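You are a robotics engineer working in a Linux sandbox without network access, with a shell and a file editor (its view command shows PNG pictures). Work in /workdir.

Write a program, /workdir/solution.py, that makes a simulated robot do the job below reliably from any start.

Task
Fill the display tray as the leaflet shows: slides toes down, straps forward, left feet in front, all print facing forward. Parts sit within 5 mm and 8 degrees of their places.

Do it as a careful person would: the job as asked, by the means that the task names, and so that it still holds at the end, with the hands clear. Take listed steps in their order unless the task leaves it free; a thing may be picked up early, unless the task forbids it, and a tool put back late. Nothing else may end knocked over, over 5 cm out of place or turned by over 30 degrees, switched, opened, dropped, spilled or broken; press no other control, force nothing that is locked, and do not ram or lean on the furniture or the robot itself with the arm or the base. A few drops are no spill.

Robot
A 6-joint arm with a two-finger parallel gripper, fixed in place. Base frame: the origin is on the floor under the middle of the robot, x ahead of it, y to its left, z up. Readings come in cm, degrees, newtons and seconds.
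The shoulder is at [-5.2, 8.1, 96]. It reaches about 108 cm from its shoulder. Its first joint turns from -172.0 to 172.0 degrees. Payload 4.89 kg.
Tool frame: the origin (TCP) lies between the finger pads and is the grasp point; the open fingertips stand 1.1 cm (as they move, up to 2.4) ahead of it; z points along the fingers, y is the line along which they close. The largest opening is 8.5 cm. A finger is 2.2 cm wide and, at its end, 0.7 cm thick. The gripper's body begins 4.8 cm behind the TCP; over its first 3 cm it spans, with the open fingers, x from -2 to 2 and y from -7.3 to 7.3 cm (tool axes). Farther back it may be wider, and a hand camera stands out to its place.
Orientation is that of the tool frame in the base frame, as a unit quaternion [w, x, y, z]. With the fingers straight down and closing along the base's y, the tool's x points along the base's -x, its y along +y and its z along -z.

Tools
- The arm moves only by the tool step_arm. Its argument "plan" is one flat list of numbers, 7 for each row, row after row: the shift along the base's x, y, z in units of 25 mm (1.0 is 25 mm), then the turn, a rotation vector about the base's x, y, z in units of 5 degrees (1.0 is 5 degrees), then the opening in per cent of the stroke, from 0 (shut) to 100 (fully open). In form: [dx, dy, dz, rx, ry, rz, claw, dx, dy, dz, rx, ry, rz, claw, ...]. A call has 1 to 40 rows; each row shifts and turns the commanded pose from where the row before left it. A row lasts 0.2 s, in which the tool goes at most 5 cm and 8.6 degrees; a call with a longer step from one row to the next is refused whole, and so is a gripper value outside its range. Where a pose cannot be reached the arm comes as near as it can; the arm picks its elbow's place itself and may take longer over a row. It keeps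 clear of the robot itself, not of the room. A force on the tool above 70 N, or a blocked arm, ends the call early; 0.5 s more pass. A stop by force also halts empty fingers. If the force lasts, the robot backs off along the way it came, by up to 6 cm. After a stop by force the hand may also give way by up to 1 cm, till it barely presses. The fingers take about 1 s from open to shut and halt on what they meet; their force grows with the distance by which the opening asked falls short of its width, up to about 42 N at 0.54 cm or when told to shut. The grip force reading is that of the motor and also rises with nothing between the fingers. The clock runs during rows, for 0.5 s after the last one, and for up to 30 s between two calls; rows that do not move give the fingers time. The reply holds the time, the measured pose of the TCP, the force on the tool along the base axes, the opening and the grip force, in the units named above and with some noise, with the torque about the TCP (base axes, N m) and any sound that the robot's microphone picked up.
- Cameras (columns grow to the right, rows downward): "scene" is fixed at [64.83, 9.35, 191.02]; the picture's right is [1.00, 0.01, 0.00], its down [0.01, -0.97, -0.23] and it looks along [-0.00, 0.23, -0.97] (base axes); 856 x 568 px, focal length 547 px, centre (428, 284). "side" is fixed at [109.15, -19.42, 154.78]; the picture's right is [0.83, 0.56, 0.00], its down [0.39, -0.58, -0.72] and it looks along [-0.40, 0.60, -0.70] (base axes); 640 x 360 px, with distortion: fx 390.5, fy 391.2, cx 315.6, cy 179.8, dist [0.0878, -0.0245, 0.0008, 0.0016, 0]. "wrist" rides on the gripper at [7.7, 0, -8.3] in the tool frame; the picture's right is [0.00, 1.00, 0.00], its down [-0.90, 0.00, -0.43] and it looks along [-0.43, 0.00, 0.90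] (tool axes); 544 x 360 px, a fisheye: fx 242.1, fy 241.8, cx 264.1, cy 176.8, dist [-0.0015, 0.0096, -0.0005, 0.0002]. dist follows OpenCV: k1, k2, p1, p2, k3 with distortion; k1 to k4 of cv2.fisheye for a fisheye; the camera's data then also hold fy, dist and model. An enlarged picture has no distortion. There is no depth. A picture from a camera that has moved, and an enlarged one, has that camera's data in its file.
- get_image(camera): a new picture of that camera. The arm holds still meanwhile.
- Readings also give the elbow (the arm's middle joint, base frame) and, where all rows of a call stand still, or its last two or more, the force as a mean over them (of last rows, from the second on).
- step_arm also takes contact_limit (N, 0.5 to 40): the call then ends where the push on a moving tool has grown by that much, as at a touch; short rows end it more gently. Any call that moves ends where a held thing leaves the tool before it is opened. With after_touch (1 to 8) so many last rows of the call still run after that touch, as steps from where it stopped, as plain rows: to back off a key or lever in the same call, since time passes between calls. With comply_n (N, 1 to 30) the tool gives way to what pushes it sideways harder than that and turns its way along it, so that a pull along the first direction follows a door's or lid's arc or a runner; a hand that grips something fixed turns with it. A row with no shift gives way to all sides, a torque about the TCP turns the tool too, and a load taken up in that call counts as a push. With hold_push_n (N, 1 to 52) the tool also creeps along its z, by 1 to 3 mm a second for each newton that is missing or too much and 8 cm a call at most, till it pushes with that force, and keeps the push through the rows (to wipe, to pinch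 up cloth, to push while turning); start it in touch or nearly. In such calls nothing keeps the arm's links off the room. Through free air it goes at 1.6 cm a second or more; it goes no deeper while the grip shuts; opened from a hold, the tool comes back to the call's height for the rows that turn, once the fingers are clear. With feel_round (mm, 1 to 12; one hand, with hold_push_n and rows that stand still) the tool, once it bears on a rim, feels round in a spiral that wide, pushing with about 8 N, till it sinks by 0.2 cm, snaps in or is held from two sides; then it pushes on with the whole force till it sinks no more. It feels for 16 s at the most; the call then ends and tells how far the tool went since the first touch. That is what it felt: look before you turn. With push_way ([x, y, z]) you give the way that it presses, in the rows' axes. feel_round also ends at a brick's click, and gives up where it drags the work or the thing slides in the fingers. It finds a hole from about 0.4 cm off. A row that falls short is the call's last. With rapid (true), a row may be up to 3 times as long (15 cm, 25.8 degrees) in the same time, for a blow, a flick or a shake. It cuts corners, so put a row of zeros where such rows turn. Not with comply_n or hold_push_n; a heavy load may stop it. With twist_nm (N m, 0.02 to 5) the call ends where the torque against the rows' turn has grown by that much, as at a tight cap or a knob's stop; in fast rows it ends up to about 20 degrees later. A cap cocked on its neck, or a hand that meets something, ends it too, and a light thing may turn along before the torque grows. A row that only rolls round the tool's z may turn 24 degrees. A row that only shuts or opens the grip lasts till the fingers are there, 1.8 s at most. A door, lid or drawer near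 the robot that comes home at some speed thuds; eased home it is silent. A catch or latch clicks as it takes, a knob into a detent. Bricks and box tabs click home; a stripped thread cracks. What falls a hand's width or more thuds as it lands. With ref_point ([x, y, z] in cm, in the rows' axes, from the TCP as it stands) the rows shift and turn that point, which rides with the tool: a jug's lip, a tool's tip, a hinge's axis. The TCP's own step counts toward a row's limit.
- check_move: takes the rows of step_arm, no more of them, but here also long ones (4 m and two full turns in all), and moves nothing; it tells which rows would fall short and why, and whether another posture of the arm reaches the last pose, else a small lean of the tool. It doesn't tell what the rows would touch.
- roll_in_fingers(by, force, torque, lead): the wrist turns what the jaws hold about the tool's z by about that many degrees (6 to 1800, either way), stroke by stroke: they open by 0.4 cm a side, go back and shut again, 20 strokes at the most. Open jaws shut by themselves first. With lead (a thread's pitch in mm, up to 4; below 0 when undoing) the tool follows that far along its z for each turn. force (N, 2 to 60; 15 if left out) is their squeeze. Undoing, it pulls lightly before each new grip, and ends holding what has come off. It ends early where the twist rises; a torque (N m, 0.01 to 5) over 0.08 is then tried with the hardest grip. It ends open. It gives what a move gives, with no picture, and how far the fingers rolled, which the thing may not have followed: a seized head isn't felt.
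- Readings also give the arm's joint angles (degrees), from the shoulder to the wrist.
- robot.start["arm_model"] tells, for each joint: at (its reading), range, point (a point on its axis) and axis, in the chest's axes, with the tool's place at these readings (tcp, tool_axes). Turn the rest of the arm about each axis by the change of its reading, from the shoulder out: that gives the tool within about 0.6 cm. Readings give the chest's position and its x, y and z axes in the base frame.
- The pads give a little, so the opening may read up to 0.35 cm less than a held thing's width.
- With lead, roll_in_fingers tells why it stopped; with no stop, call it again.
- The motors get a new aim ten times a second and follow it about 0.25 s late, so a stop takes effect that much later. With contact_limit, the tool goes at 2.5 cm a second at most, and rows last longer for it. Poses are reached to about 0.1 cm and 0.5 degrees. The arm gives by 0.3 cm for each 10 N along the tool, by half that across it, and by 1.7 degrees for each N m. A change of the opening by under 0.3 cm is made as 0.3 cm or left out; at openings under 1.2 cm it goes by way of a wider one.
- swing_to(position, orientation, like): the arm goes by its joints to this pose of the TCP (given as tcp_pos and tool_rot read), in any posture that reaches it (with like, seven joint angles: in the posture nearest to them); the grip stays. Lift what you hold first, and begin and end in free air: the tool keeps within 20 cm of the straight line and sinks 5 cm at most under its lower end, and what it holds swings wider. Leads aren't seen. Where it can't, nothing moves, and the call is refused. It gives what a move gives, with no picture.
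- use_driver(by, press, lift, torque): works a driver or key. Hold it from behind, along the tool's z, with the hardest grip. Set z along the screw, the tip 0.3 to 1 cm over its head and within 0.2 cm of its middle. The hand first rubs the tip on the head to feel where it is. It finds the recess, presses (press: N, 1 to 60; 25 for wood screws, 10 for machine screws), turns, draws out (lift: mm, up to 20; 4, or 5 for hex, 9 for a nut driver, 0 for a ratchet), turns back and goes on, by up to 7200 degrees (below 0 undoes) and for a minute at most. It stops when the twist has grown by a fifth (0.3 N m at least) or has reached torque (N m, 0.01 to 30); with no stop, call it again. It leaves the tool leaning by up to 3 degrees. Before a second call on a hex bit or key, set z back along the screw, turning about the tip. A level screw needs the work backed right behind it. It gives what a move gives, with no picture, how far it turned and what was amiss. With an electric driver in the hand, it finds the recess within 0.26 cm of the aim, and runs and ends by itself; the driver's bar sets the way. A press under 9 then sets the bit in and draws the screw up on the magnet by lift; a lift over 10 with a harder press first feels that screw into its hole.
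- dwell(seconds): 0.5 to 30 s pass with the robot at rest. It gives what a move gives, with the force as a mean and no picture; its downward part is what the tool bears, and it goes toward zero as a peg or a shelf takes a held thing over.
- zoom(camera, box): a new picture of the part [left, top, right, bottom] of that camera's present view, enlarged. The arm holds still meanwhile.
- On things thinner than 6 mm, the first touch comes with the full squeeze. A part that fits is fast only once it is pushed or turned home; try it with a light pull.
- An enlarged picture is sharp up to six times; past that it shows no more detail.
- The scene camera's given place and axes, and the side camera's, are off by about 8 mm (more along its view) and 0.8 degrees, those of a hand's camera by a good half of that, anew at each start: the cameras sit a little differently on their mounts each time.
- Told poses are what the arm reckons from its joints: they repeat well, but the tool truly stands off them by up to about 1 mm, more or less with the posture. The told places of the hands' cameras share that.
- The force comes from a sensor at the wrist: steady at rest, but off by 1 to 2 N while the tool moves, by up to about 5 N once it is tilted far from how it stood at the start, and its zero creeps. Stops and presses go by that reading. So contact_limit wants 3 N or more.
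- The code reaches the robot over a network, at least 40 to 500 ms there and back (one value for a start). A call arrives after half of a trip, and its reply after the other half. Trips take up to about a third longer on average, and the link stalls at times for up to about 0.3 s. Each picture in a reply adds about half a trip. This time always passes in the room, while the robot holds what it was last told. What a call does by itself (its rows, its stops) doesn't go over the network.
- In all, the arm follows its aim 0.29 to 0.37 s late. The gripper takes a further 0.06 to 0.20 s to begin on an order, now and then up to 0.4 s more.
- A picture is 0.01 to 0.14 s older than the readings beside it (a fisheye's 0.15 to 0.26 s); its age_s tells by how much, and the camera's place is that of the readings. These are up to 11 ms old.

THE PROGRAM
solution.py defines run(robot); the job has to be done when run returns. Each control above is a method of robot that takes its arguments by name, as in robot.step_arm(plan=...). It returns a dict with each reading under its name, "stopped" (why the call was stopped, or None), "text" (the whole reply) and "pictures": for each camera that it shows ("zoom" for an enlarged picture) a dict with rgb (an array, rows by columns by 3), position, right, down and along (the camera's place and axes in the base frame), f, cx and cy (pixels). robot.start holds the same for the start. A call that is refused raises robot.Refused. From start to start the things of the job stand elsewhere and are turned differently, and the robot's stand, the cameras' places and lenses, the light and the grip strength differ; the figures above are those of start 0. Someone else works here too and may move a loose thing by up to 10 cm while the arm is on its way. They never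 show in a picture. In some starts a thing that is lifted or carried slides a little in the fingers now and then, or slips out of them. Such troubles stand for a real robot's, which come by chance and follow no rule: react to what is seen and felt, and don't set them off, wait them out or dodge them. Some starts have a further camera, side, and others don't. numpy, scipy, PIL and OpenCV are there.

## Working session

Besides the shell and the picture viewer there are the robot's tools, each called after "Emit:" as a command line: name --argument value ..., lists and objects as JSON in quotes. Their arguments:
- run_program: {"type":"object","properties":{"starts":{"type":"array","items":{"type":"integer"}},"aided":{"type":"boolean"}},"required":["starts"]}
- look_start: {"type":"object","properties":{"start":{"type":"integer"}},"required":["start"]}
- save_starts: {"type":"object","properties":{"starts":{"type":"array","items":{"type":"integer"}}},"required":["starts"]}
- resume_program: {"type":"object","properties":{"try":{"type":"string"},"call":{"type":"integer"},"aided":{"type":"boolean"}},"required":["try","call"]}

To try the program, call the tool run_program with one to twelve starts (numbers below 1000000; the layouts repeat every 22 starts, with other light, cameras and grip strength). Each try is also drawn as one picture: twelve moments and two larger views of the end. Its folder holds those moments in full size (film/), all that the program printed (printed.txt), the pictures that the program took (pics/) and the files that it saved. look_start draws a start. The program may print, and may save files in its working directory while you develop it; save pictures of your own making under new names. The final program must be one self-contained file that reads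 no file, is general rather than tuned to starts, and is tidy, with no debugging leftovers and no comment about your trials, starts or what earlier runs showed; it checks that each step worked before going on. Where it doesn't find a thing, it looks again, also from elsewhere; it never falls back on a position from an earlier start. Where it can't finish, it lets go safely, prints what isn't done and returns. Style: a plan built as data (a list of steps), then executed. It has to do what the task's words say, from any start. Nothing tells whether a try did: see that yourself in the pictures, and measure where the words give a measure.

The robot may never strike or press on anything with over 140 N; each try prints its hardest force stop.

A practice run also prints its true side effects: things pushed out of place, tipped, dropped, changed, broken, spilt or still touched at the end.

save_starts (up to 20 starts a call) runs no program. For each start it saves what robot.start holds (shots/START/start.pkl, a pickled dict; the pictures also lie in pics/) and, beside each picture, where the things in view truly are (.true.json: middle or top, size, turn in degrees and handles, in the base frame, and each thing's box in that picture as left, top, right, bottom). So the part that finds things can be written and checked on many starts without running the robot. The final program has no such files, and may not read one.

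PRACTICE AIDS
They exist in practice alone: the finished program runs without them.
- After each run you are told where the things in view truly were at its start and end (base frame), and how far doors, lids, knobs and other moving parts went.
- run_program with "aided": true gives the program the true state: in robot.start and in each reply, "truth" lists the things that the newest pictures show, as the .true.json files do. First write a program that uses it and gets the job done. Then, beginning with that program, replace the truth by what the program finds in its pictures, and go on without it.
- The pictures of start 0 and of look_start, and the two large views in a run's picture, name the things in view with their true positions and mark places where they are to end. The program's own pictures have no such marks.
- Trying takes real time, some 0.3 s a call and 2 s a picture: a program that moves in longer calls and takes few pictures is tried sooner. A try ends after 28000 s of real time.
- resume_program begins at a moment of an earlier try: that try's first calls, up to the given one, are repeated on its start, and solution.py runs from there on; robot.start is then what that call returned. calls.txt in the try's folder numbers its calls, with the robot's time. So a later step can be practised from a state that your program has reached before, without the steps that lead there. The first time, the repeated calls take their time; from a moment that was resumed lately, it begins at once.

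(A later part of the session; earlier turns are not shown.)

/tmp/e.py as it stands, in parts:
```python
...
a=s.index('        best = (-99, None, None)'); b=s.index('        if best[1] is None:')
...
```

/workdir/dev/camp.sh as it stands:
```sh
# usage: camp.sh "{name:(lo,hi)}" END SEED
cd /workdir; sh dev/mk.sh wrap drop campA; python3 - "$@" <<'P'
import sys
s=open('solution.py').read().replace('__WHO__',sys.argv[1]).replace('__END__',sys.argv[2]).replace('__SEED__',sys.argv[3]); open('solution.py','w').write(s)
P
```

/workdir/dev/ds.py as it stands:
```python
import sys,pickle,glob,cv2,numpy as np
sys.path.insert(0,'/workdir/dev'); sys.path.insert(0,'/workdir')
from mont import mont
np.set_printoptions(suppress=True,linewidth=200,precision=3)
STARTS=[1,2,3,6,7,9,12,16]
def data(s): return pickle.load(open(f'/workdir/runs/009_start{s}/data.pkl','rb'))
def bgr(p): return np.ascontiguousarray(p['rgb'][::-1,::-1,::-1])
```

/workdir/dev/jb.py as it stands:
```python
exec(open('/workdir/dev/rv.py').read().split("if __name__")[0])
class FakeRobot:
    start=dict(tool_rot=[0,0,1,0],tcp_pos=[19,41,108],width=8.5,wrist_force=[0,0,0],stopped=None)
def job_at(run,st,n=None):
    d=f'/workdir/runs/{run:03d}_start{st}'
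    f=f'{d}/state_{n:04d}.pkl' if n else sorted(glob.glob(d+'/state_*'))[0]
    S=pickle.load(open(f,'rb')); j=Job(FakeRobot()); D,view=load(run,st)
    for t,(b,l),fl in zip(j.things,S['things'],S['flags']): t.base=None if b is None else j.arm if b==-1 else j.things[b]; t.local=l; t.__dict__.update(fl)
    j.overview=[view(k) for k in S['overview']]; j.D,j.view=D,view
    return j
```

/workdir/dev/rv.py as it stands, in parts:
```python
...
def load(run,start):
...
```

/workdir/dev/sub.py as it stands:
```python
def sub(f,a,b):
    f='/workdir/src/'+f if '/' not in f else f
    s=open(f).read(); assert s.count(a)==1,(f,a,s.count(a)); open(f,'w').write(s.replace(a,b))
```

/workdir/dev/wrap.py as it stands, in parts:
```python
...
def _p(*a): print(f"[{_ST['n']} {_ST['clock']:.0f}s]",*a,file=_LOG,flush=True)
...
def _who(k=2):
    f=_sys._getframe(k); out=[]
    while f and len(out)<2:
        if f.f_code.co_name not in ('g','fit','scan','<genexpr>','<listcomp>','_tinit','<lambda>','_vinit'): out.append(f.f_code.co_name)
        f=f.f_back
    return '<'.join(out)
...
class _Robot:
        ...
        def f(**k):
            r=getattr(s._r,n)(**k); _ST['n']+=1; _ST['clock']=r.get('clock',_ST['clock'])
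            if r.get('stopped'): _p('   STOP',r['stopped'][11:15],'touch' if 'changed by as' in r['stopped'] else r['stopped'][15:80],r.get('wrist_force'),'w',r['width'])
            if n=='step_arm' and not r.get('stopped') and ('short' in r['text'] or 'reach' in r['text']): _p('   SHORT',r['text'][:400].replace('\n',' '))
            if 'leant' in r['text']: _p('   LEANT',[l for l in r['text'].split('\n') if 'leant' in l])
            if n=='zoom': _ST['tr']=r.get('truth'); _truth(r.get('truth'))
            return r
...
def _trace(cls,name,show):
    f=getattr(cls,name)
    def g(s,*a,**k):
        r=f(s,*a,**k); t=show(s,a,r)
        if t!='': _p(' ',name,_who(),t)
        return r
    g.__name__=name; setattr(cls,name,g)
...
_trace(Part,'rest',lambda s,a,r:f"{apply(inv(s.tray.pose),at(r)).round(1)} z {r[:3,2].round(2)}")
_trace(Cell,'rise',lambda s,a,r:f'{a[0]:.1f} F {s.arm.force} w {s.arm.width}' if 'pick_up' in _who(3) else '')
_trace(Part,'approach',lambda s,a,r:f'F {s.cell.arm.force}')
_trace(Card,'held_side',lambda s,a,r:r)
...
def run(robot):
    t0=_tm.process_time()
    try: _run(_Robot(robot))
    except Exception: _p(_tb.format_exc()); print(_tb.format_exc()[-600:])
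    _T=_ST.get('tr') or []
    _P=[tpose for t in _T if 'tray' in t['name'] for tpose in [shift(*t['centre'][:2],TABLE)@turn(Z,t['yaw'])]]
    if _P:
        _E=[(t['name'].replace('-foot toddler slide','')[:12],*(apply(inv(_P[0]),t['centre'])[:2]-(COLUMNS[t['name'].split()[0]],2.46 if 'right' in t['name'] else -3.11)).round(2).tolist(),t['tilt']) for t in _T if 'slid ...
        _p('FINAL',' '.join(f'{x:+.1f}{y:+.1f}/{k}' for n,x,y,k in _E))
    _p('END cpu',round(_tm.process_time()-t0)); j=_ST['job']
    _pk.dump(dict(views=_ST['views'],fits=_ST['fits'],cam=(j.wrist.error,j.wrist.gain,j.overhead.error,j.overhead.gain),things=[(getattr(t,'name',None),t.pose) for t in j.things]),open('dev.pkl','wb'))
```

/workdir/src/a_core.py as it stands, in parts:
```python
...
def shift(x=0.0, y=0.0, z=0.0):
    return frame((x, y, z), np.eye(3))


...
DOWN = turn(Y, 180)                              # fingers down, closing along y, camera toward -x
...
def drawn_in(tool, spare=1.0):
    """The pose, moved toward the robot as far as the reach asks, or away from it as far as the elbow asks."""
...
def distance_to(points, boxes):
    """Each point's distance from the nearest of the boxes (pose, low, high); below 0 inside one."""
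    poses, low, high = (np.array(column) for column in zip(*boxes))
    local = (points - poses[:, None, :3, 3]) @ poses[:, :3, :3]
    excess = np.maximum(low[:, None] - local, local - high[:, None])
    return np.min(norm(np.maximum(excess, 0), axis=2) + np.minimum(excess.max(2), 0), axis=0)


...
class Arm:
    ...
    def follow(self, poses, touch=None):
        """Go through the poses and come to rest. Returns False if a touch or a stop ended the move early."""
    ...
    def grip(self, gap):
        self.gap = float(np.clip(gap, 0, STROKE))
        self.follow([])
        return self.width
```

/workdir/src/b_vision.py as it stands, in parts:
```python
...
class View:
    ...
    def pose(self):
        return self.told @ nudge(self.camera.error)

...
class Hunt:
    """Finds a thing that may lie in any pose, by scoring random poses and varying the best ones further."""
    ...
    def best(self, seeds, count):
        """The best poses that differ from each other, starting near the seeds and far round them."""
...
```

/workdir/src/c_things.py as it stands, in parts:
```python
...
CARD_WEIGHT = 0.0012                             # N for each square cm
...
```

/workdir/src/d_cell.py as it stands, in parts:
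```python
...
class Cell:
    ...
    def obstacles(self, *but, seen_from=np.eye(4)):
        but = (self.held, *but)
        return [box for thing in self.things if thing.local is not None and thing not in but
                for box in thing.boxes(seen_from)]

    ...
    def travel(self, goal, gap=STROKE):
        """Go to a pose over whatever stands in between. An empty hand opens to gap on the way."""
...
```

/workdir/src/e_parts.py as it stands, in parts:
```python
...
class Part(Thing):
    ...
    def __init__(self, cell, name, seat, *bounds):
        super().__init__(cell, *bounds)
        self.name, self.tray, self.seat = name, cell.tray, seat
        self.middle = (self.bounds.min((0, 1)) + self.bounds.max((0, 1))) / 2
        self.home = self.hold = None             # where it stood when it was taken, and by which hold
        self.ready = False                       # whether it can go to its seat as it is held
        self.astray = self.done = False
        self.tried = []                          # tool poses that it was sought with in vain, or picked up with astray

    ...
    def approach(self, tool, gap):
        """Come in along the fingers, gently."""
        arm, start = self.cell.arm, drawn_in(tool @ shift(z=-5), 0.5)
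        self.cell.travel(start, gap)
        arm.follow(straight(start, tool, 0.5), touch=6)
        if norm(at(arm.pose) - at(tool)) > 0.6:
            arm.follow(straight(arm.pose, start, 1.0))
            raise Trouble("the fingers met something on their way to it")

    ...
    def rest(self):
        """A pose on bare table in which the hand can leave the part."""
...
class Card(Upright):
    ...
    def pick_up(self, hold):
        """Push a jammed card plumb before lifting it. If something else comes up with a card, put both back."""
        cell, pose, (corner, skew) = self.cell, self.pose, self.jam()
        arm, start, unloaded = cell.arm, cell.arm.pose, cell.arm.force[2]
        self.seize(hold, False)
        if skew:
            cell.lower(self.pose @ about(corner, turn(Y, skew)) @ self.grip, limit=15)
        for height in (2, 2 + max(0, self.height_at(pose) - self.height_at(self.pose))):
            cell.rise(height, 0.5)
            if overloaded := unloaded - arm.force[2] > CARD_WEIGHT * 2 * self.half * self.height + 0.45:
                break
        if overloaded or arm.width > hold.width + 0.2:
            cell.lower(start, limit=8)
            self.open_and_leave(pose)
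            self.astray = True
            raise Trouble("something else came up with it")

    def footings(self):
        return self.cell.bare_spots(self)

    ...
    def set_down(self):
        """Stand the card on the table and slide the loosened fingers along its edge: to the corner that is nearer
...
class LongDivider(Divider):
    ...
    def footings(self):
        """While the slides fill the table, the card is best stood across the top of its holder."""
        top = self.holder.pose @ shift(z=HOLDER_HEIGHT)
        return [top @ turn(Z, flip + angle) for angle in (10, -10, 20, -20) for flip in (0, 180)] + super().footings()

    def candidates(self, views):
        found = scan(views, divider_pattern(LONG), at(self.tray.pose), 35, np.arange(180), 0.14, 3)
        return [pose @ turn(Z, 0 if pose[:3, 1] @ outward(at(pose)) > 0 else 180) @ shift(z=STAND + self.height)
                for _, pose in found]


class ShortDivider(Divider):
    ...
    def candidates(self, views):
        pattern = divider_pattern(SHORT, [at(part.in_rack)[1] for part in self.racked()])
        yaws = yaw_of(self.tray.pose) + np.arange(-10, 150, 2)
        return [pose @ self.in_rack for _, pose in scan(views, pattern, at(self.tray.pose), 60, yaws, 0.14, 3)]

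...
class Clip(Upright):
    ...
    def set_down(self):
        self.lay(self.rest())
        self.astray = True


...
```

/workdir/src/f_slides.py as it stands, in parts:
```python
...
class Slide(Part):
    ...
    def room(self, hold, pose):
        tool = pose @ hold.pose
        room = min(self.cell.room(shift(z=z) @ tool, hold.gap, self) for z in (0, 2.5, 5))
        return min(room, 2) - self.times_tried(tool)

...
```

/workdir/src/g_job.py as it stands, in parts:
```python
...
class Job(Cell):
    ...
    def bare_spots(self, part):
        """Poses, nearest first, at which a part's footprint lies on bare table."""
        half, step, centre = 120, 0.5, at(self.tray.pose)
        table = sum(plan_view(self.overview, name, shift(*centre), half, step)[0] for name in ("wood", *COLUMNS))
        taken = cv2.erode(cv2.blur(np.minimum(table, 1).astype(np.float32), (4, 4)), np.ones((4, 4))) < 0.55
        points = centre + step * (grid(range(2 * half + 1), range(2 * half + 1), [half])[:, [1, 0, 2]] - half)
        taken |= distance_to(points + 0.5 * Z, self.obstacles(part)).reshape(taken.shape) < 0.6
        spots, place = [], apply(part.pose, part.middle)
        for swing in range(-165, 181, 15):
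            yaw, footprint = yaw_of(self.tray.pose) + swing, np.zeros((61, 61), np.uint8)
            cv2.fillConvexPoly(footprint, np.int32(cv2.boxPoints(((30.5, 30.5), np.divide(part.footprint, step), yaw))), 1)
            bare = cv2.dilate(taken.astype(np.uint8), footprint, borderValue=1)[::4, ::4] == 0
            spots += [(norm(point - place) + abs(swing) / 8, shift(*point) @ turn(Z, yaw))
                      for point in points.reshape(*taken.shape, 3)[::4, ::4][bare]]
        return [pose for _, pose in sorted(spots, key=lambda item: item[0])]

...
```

View /workdir/v/a.png

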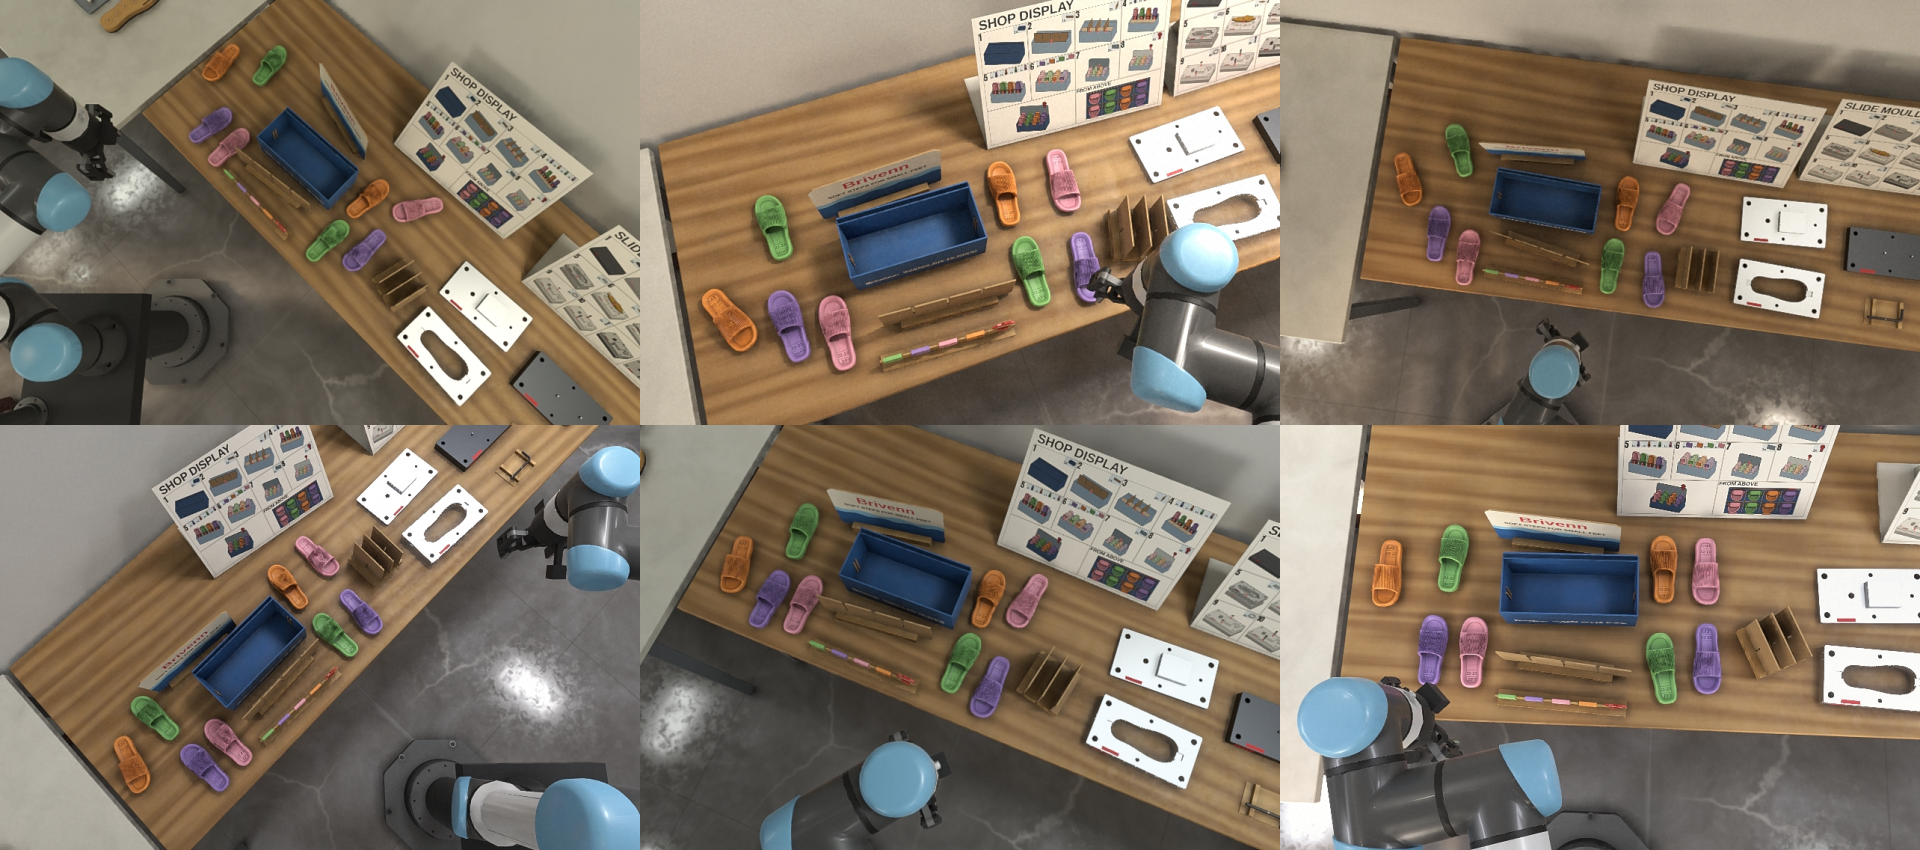

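```bash
cd /workdir && cat dev/lib.py | head -30; ls runs/035_start124 | grep -v pics | tr '\n' ' '; cat > /tmp/t.py <<'P'
exec(open('/workdir/dev/jb.py').read())
import time
j=job_at(33,124)
S=pickle.load(open('/workdir/runs/035_start124/state_0244.pkl','rb'))
for t,(b,l),fl in zip(j.things,S['things'],S['flags']): t.base=None if b is None else j.arm if b==-1 else j.things[b]; t.local=l; t.__dict__.update(fl)
p=j.parts['long divider']; p.hold=p.usual
print(p.local.round(2))
j.arm.pose=j.tray.pose@shift(0,0,20)@DOWN
t=time.time(); F=p.footings(); print(len(F),time.time()-t)
t=time.time()
for k in range(100): j.room(F[k]@shift(z=9)@DOWN,2.5)
print((time.time()-t)/100)
def tr(*a): print('travel',time.time()-t); raise SystemExit
j.travel=tr
t=time.time()
p.set_down()
P
timeout 500 python3 /tmp/t.py
```

```text
import sys,glob
sys.path.insert(0,'/workdir/dev')
exec(''.join(open(f).read() for f in sorted(glob.glob('/workdir/src/[a-z]_*.py'))))
from ds import *
import json,time
def truth(s): return json.load(open(f'/workdir/shots/{s}/pics/000_scene.true.json'))['things']
def tpose(t,z=None): c=t['centre']; return shift(c[0],c[1],74 if z is None else c[2]+z)@turn(Z,t['yaw'])
def th(T,n): return [t for t in T if n in t['name']]
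def diff(a,b): d=inv(b)@a; return np.r_[at(d),rotation_vector(d)].round(2)
def views(s,err=None):
    D=data(s); cam=Camera(); sc=Camera(); V={}
    for d in D: V.setdefault(d['tag'],[]).append(View(d['pic'],sc) if d['tag']=='scene' else View(d['pic'],cam,d['tool'],8.5))
    cam.balance(V['tray']); sc.balance(V['scene'])
    try: cam.error=np.load(f'/workdir/dev/he_{s}.npy') if err is None else err
    except FileNotFoundError: pass
    return V
def show(view,items,sc=1,crop=None,flip=True,gain=1):
    im=cv2.resize(np.clip(view.rgb[...,::-1]*gain*(.6+.4*view.free[...,None]),0,255).astype(np.uint8),None,fx=sc,fy=sc,interpolation=cv2.INTER_CUBIC); allp=[]
    for cues,pose in items:
        loc=inv(view.pose)@pose
        for k,(n,m) in enumerate(cues(at(inv(loc)))):
            for u,v in (view.pixels(apply(loc,m[:,:3]))+.5)*sc-.5:
                if abs(u)<5000 and abs(v)<5000: cv2.circle(im,(int(u*16),int(v*16)),9,[(0,255,255),(255,255,0),(0,0,255)][k%3],-1,cv2.LINE_AA,4); allp.append((u,v))
    if crop:
        c=np.clip(np.median(allp,0),crop//2,np.array(im.shape[1::-1])-crop//2).astype(int); im=im[c[1]-crop//2:c[1]+crop//2,c[0]-crop//2:c[0]+crop//2]
    return np.ascontiguousarray(im[::-1,::-1]) if flip and view.tool is not None else im
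calls.txt film film.png log.txt printed.txt solution.py state_0037.pkl state_0047.pkl state_0053.pkl state_0092.pkl state_0126.pkl state_0153.pkl state_0163.pkl state_0174.pkl state_0212.pkl state_0216.pkl state_0244.pkl [[-1.    0.   -0.    1.67]
 [ 0.    1.    0.    0.  ]
 [ 0.    0.   -1.    1.37]
 [ 0.    0.    0.    1.  ]]
484 0.9810471534729004
0.0003216052055358887
travel 0.4678840637207031
```

```bash
cd /workdir && ls -la --time-style=full-iso runs/035_start124 | cut -c25-120; ls -la --time-style=full-iso runs/035_start123 | cut -c25-120 | head -12; free -m; grep -n "INJECT\|lower\|STOP\|MOVED\|held_side\|sight_st\|grip" runs/035_start124/log.txt | sed -n 14,80p | cut -c1-200
```

```text
nt    4096 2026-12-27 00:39:46.763533334 +0000 .
nt    4096 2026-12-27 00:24:44.815573839 +0000 ..
nt    4637 1970-01-01 00:00:00.000000000 +0000 calls.txt
nt    4096 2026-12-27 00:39:43.571533477 +0000 film
nt 1619318 1970-01-01 00:00:00.000000000 +0000 film.png
nt   17507 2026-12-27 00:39:22.152665704 +0000 log.txt
nt    4096 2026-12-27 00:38:11.923537593 +0000 pics
nt       0 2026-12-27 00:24:41.475573989 +0000 printed.txt
nt  113692 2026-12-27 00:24:41.036305640 +0000 solution.py
nt    4761 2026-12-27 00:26:31.982450908 +0000 state_0037.pkl
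nt    4924 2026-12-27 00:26:46.661541641 +0000 state_0047.pkl
nt    4920 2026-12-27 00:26:54.432083273 +0000 state_0053.pkl
nt    4978 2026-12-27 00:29:59.880205895 +0000 state_0092.pkl
nt    4978 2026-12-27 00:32:02.348801221 +0000 state_0126.pkl
nt    4982 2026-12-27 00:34:53.305346998 +0000 state_0153.pkl
nt    4982 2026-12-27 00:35:17.762646575 +0000 state_0163.pkl
nt    4982 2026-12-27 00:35:44.117636134 +0000 state_0174.pkl
nt    4979 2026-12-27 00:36:34.320987306 +0000 state_0212.pkl
nt    4978 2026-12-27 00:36:40.404380760 +0000 state_0216.pkl
nt    4982 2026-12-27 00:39:22.152665704 +0000 state_0244.pkl

nt    4096 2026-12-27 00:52:28.687499117 +0000 .
nt    4096 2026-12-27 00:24:44.815573839 +0000 ..
nt   11127 1970-01-01 00:00:00.000000000 +0000 calls.txt
nt 8285325 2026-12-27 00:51:55.843500592 +0000 dev.pkl
nt    4096 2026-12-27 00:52:28.611499120 +0000 film
nt 1629280 1970-01-01 00:00:00.000000000 +0000 film.png
nt   34592 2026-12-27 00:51:55.819845038 +0000 log.txt
nt   20480 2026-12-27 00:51:46.267038318 +0000 pics
nt      89 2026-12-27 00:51:55.819845038 +0000 printed.txt
nt  113692 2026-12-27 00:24:11.959575315 +0000 solution.py
nt    4761 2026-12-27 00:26:02.108195445 +0000 state_0037.pkl
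               total        used        free      shared  buff/cache   available
Mem:            3984         349        3297          13         579        3634
Swap:              0           0           0
115:[120 331s]    STOP row  touch [0.5, -0.6, 0.9] w 0.27
116:[120 331s]   lower pick_up<rescue left 4.18 off [-0.02  2.55 -3.31  0.03 -0.2  -0.18] F [ 0.5 -0.6  0.9] w 0.27
117:[121 333s]   grip open_and_leave<pick_up 2.6 -> 2.61
119:[123 336s]   grip note_loss<recover 4.1 -> 4.1
137:[151 438s]   grip seize<seize 0.0 -> 0.9
140:[153 446s]   held_side set_down<advance 90
141:[155 459s]    STOP row  touch [0.2, -0.3, 2.6] w 0.27
142:[155 459s]   lower stand_down<set_down left 1.04 off [-0.72 -0.06 -0.75 -0.12 -0.16 -0.09] F [ 0.2 -0.3  2.6] w 0.27
143:[156 460s]   grip set_down<advance 1.3 -> 1.29
144:[158 466s]   grip set_down<advance 2.5 -> 2.5
145:[160 468s]    MOVED long divider [46.5 56.9 89.7 65.  90. ] from [ 52.8  57.2  75.9 -30.   73. ]
146:[160 468s]   sight_standing set_down<advance 0.00 true [array([-3.55, -0.  ])]
147:[162 475s]   grip seize<seize 0.0 -> 0.27
148:[163 477s]   held_side set_down<advance 0
149:[165 491s]   lower stand_down<set_down left 0.04 off [ 0.06 -0.04  0.01 -0.12  0.09  0.2 ] F [-0.05 -0.35 -1.18] w 0.27
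150:[166 493s]   lower stand_down<set_down left -0.06 off [-0.08 -0.03  0.    0.19  0.16 -0.18] F [ 0.36 -0.29 -1.03] w 0.27
151:[167 495s]   grip set_down<advance 1.3 -> 1.29
152:[169 500s]   grip set_down<advance 2.5 -> 2.5
153:[171 503s]    MOVED long divider [ 49.1  55.   81.  153.    6. ] from [46.5 56.9 89.7 65.  90. ]
154:[171 503s]   sight_standing set_down<advance 0.00 true [array([-0.38, -0.56])]
155:[173 509s]   grip seize<seize 0.0 -> 0.27
161:[178 519s]   lower feed<put left 0.05 off [-0.    0.   -0.05 -0.03 -0.03 -0.12] F [-0.03 -0.99 -0.11] w 0.27
168:[184 528s]    STOP row  touch [0.0, -0.5, -0.9] w 0.27
169:[184 528s]   lower feed<put left 3.24 off [ 0.01 -0.02 -3.24 -0.    0.44  0.3 ] F [ 0.  -0.5 -0.9] w 0.27
175:[191 540s]   lower feed<put left 0.00 off [ 0.01  0.03 -0.   -0.03 -0.03  0.16] F [-0.19  0.56  1.28] w 0.27
181:[197 549s]    STOP row  touch [-0.1, -0.6, -0.5] w 0.27
182:[197 549s]   lower feed<put left 3.18 off [ 0.02 -0.05 -3.18 -0.04  0.34  0.14] F [-0.1 -0.6 -0.5] w 0.27
188:[204 562s]   lower feed<put left -0.01 off [-0.01  0.03  0.01  0.   -0.28  0.05] F [ 0.45 -0.59  0.03] w 0.27
195:[210 571s]    STOP row  touch [-0.1, -0.5, -1.9] w 0.27
196:[210 571s]   lower feed<put left 2.47 off [ 0.01  0.03 -2.47  0.18 -0.09 -0.25] F [-0.1 -0.5 -1.9] w 0.27
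197:[211 572s]   grip let_go<put 1.8 -> 1.79
219:[241 672s]   grip seize<seize 0.0 -> 0.27
220:[242 673s]   lower pick_up<rescue left -0.01 off [-0.03 -0.07  0.01 -0.16 -0.41  0.1 ] F [-0.2  -0.26  0.23] w 0.27
223:[244 678s]   held_side set_down<advance 0
```

View /workdir/runs/035_start124/film.png

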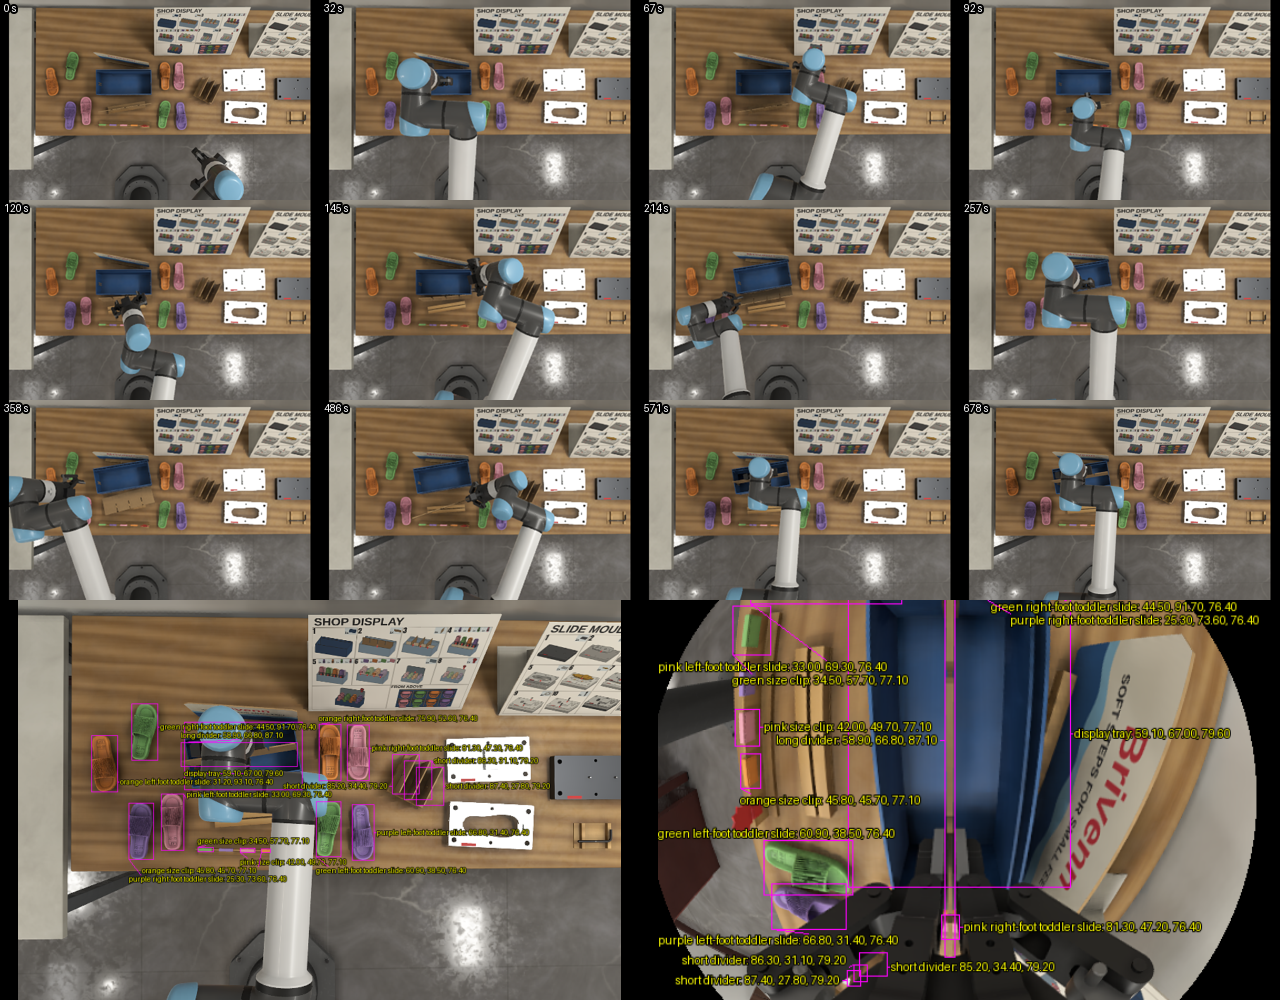

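```bash
cd /workdir && cat > /tmp/t.py <<'P'
exec(open('/workdir/dev/jb.py').read())
import resource,tracemalloc
j=job_at(33,124); p=j.parts['long divider']
tracemalloc.start()
def m(n,f):
    tracemalloc.reset_peak(); a=tracemalloc.get_traced_memory()[0]; t=time.time(); r=f(); print(n,round((tracemalloc.get_traced_memory()[1]-a)/1e6),'MB peak; kept',round((tracemalloc.get_traced_memory()[0]-a)/1e6),round(time.time()-t,1),'s'); return r
print(j.overview[0].rgb.shape,len(j.overview))
m('bare',lambda:j.bare_spots(p))
m('cand',lambda:p.candidates(j.overview))
m('cand',lambda:j.parts['left short divider'].candidates(j.overview))
h=m('hunt',lambda:Hunt(p.appearance,j.overview[:5],j.obstacles(p),[]))
m('best',lambda:h.best([p.pose],2))
m('holds',lambda:p.holds)
print(resource.getrusage(resource.RUSAGE_SELF).ru_maxrss/1e3)
P
python3 /tmp/t.py
python3 - <<'P'
exec(open('/workdir/dev/sub.py').read())
sub('g_job.py',"""        taken |= distance_to(points + 0.5 * Z, self.obstacles(part)).reshape(taken.shape) < 0.6
""","""        for box in self.obstacles(part):
            taken |= distance_to(points + 0.5 * Z, [box]).reshape(taken.shape) < 0.6
""")
P
python3 /tmp/t.py
```

```text
(544, 544, 3) 8
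bare 389 MB peak; kept 48 1.1 s
cand 31 MB peak; kept 19 1.1 s
cand 21 MB peak; kept 0 2.2 s
hunt 19 MB peak; kept 12 0.9 s
best 98 MB peak; kept 71 6.5 s
holds 1 MB peak; kept 1 1.5 s
509.588
(544, 544, 3) 8
bare 63 MB peak; kept 48 1.0 s
cand 31 MB peak; kept 19 1.8 s
cand 21 MB peak; kept 0 2.3 s
hunt 19 MB peak; kept 12 1.0 s
best 98 MB peak; kept 71 6.3 s
holds 1 MB peak; kept 1 1.3 s
313.076
```

```bash
cd /workdir && python3 - <<'P'
exec(open('/workdir/dev/sub.py').read())
sub('a_core.py',"""        self.follow([])
        return self.width
""","""        self.follow([])
        return self.width

    def load(self):
        \"\"\"The downward force on the tool, read at rest.\"\"\"
        self.follow([])
        return -self.force[2]
""")
sub('e_parts.py',"""        \"\"\"Come in along the fingers, gently.\"\"\"
        arm, start = self.cell.arm, drawn_in(tool @ shift(z=-5), 0.5)
        self.cell.travel(start, gap)
""","""        \"\"\"Come in along the fingers, gently.\"\"\"
        arm, start = self.cell.arm, drawn_in(tool @ shift(z=-5), 0.5)
        self.cell.travel(start, gap)
        self.tare = arm.load()
""")
sub('e_parts.py',"""        self.ready = False                       # whether it can go to its seat as it is held
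""","""        self.ready = False                       # whether it can go to its seat as it is held
        self.tare = 0.0                          # what the wrist felt before it took the part
""")
sub('e_parts.py',"""        arm, start, unloaded = cell.arm, cell.arm.pose, cell.arm.force[2]
""","""        arm, start = cell.arm, cell.arm.pose
        most = self.tare + CARD_WEIGHT * 2 * self.half * self.height + 0.5 + abs(skew) / 30
""")
sub('e_parts.py',"""unloaded - arm.force[2] > CARD_WEIGHT * 2 * self.half * self.height + 0.45:""","""arm.load() > most:""")
s=open('dev/wrap.py').read()
s=s.replace("_trace(Cell,'rise',lambda s,a,r:f'{a[0]:.1f} F {s.arm.force} w {s.arm.width}' if 'pick_up' in _who(3) else '')\n_trace(Part,'approach',lambda s,a,r:f'F {s.cell.arm.force}')","_trace(Arm,'load',lambda s,a,r:f'{r:.2f} w {s.width}')")
s=s.replace("_p('END cpu',round(_tm.process_time()-t0))","_p('END cpu',round(_tm.process_time()-t0),'rss',__import__('resource').getrusage(0).ru_maxrss//1000)")
open('dev/wrap.py','w').write(s)
P
grep -n "load" dev/wrap.py | head; sh dev/camp.sh "{'long':(8,24),'short':(10,28)}" 5 11
```

```text
92:_trace(Arm,'load',lambda s,a,r:f'{r:.2f} w {s.width}')
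```

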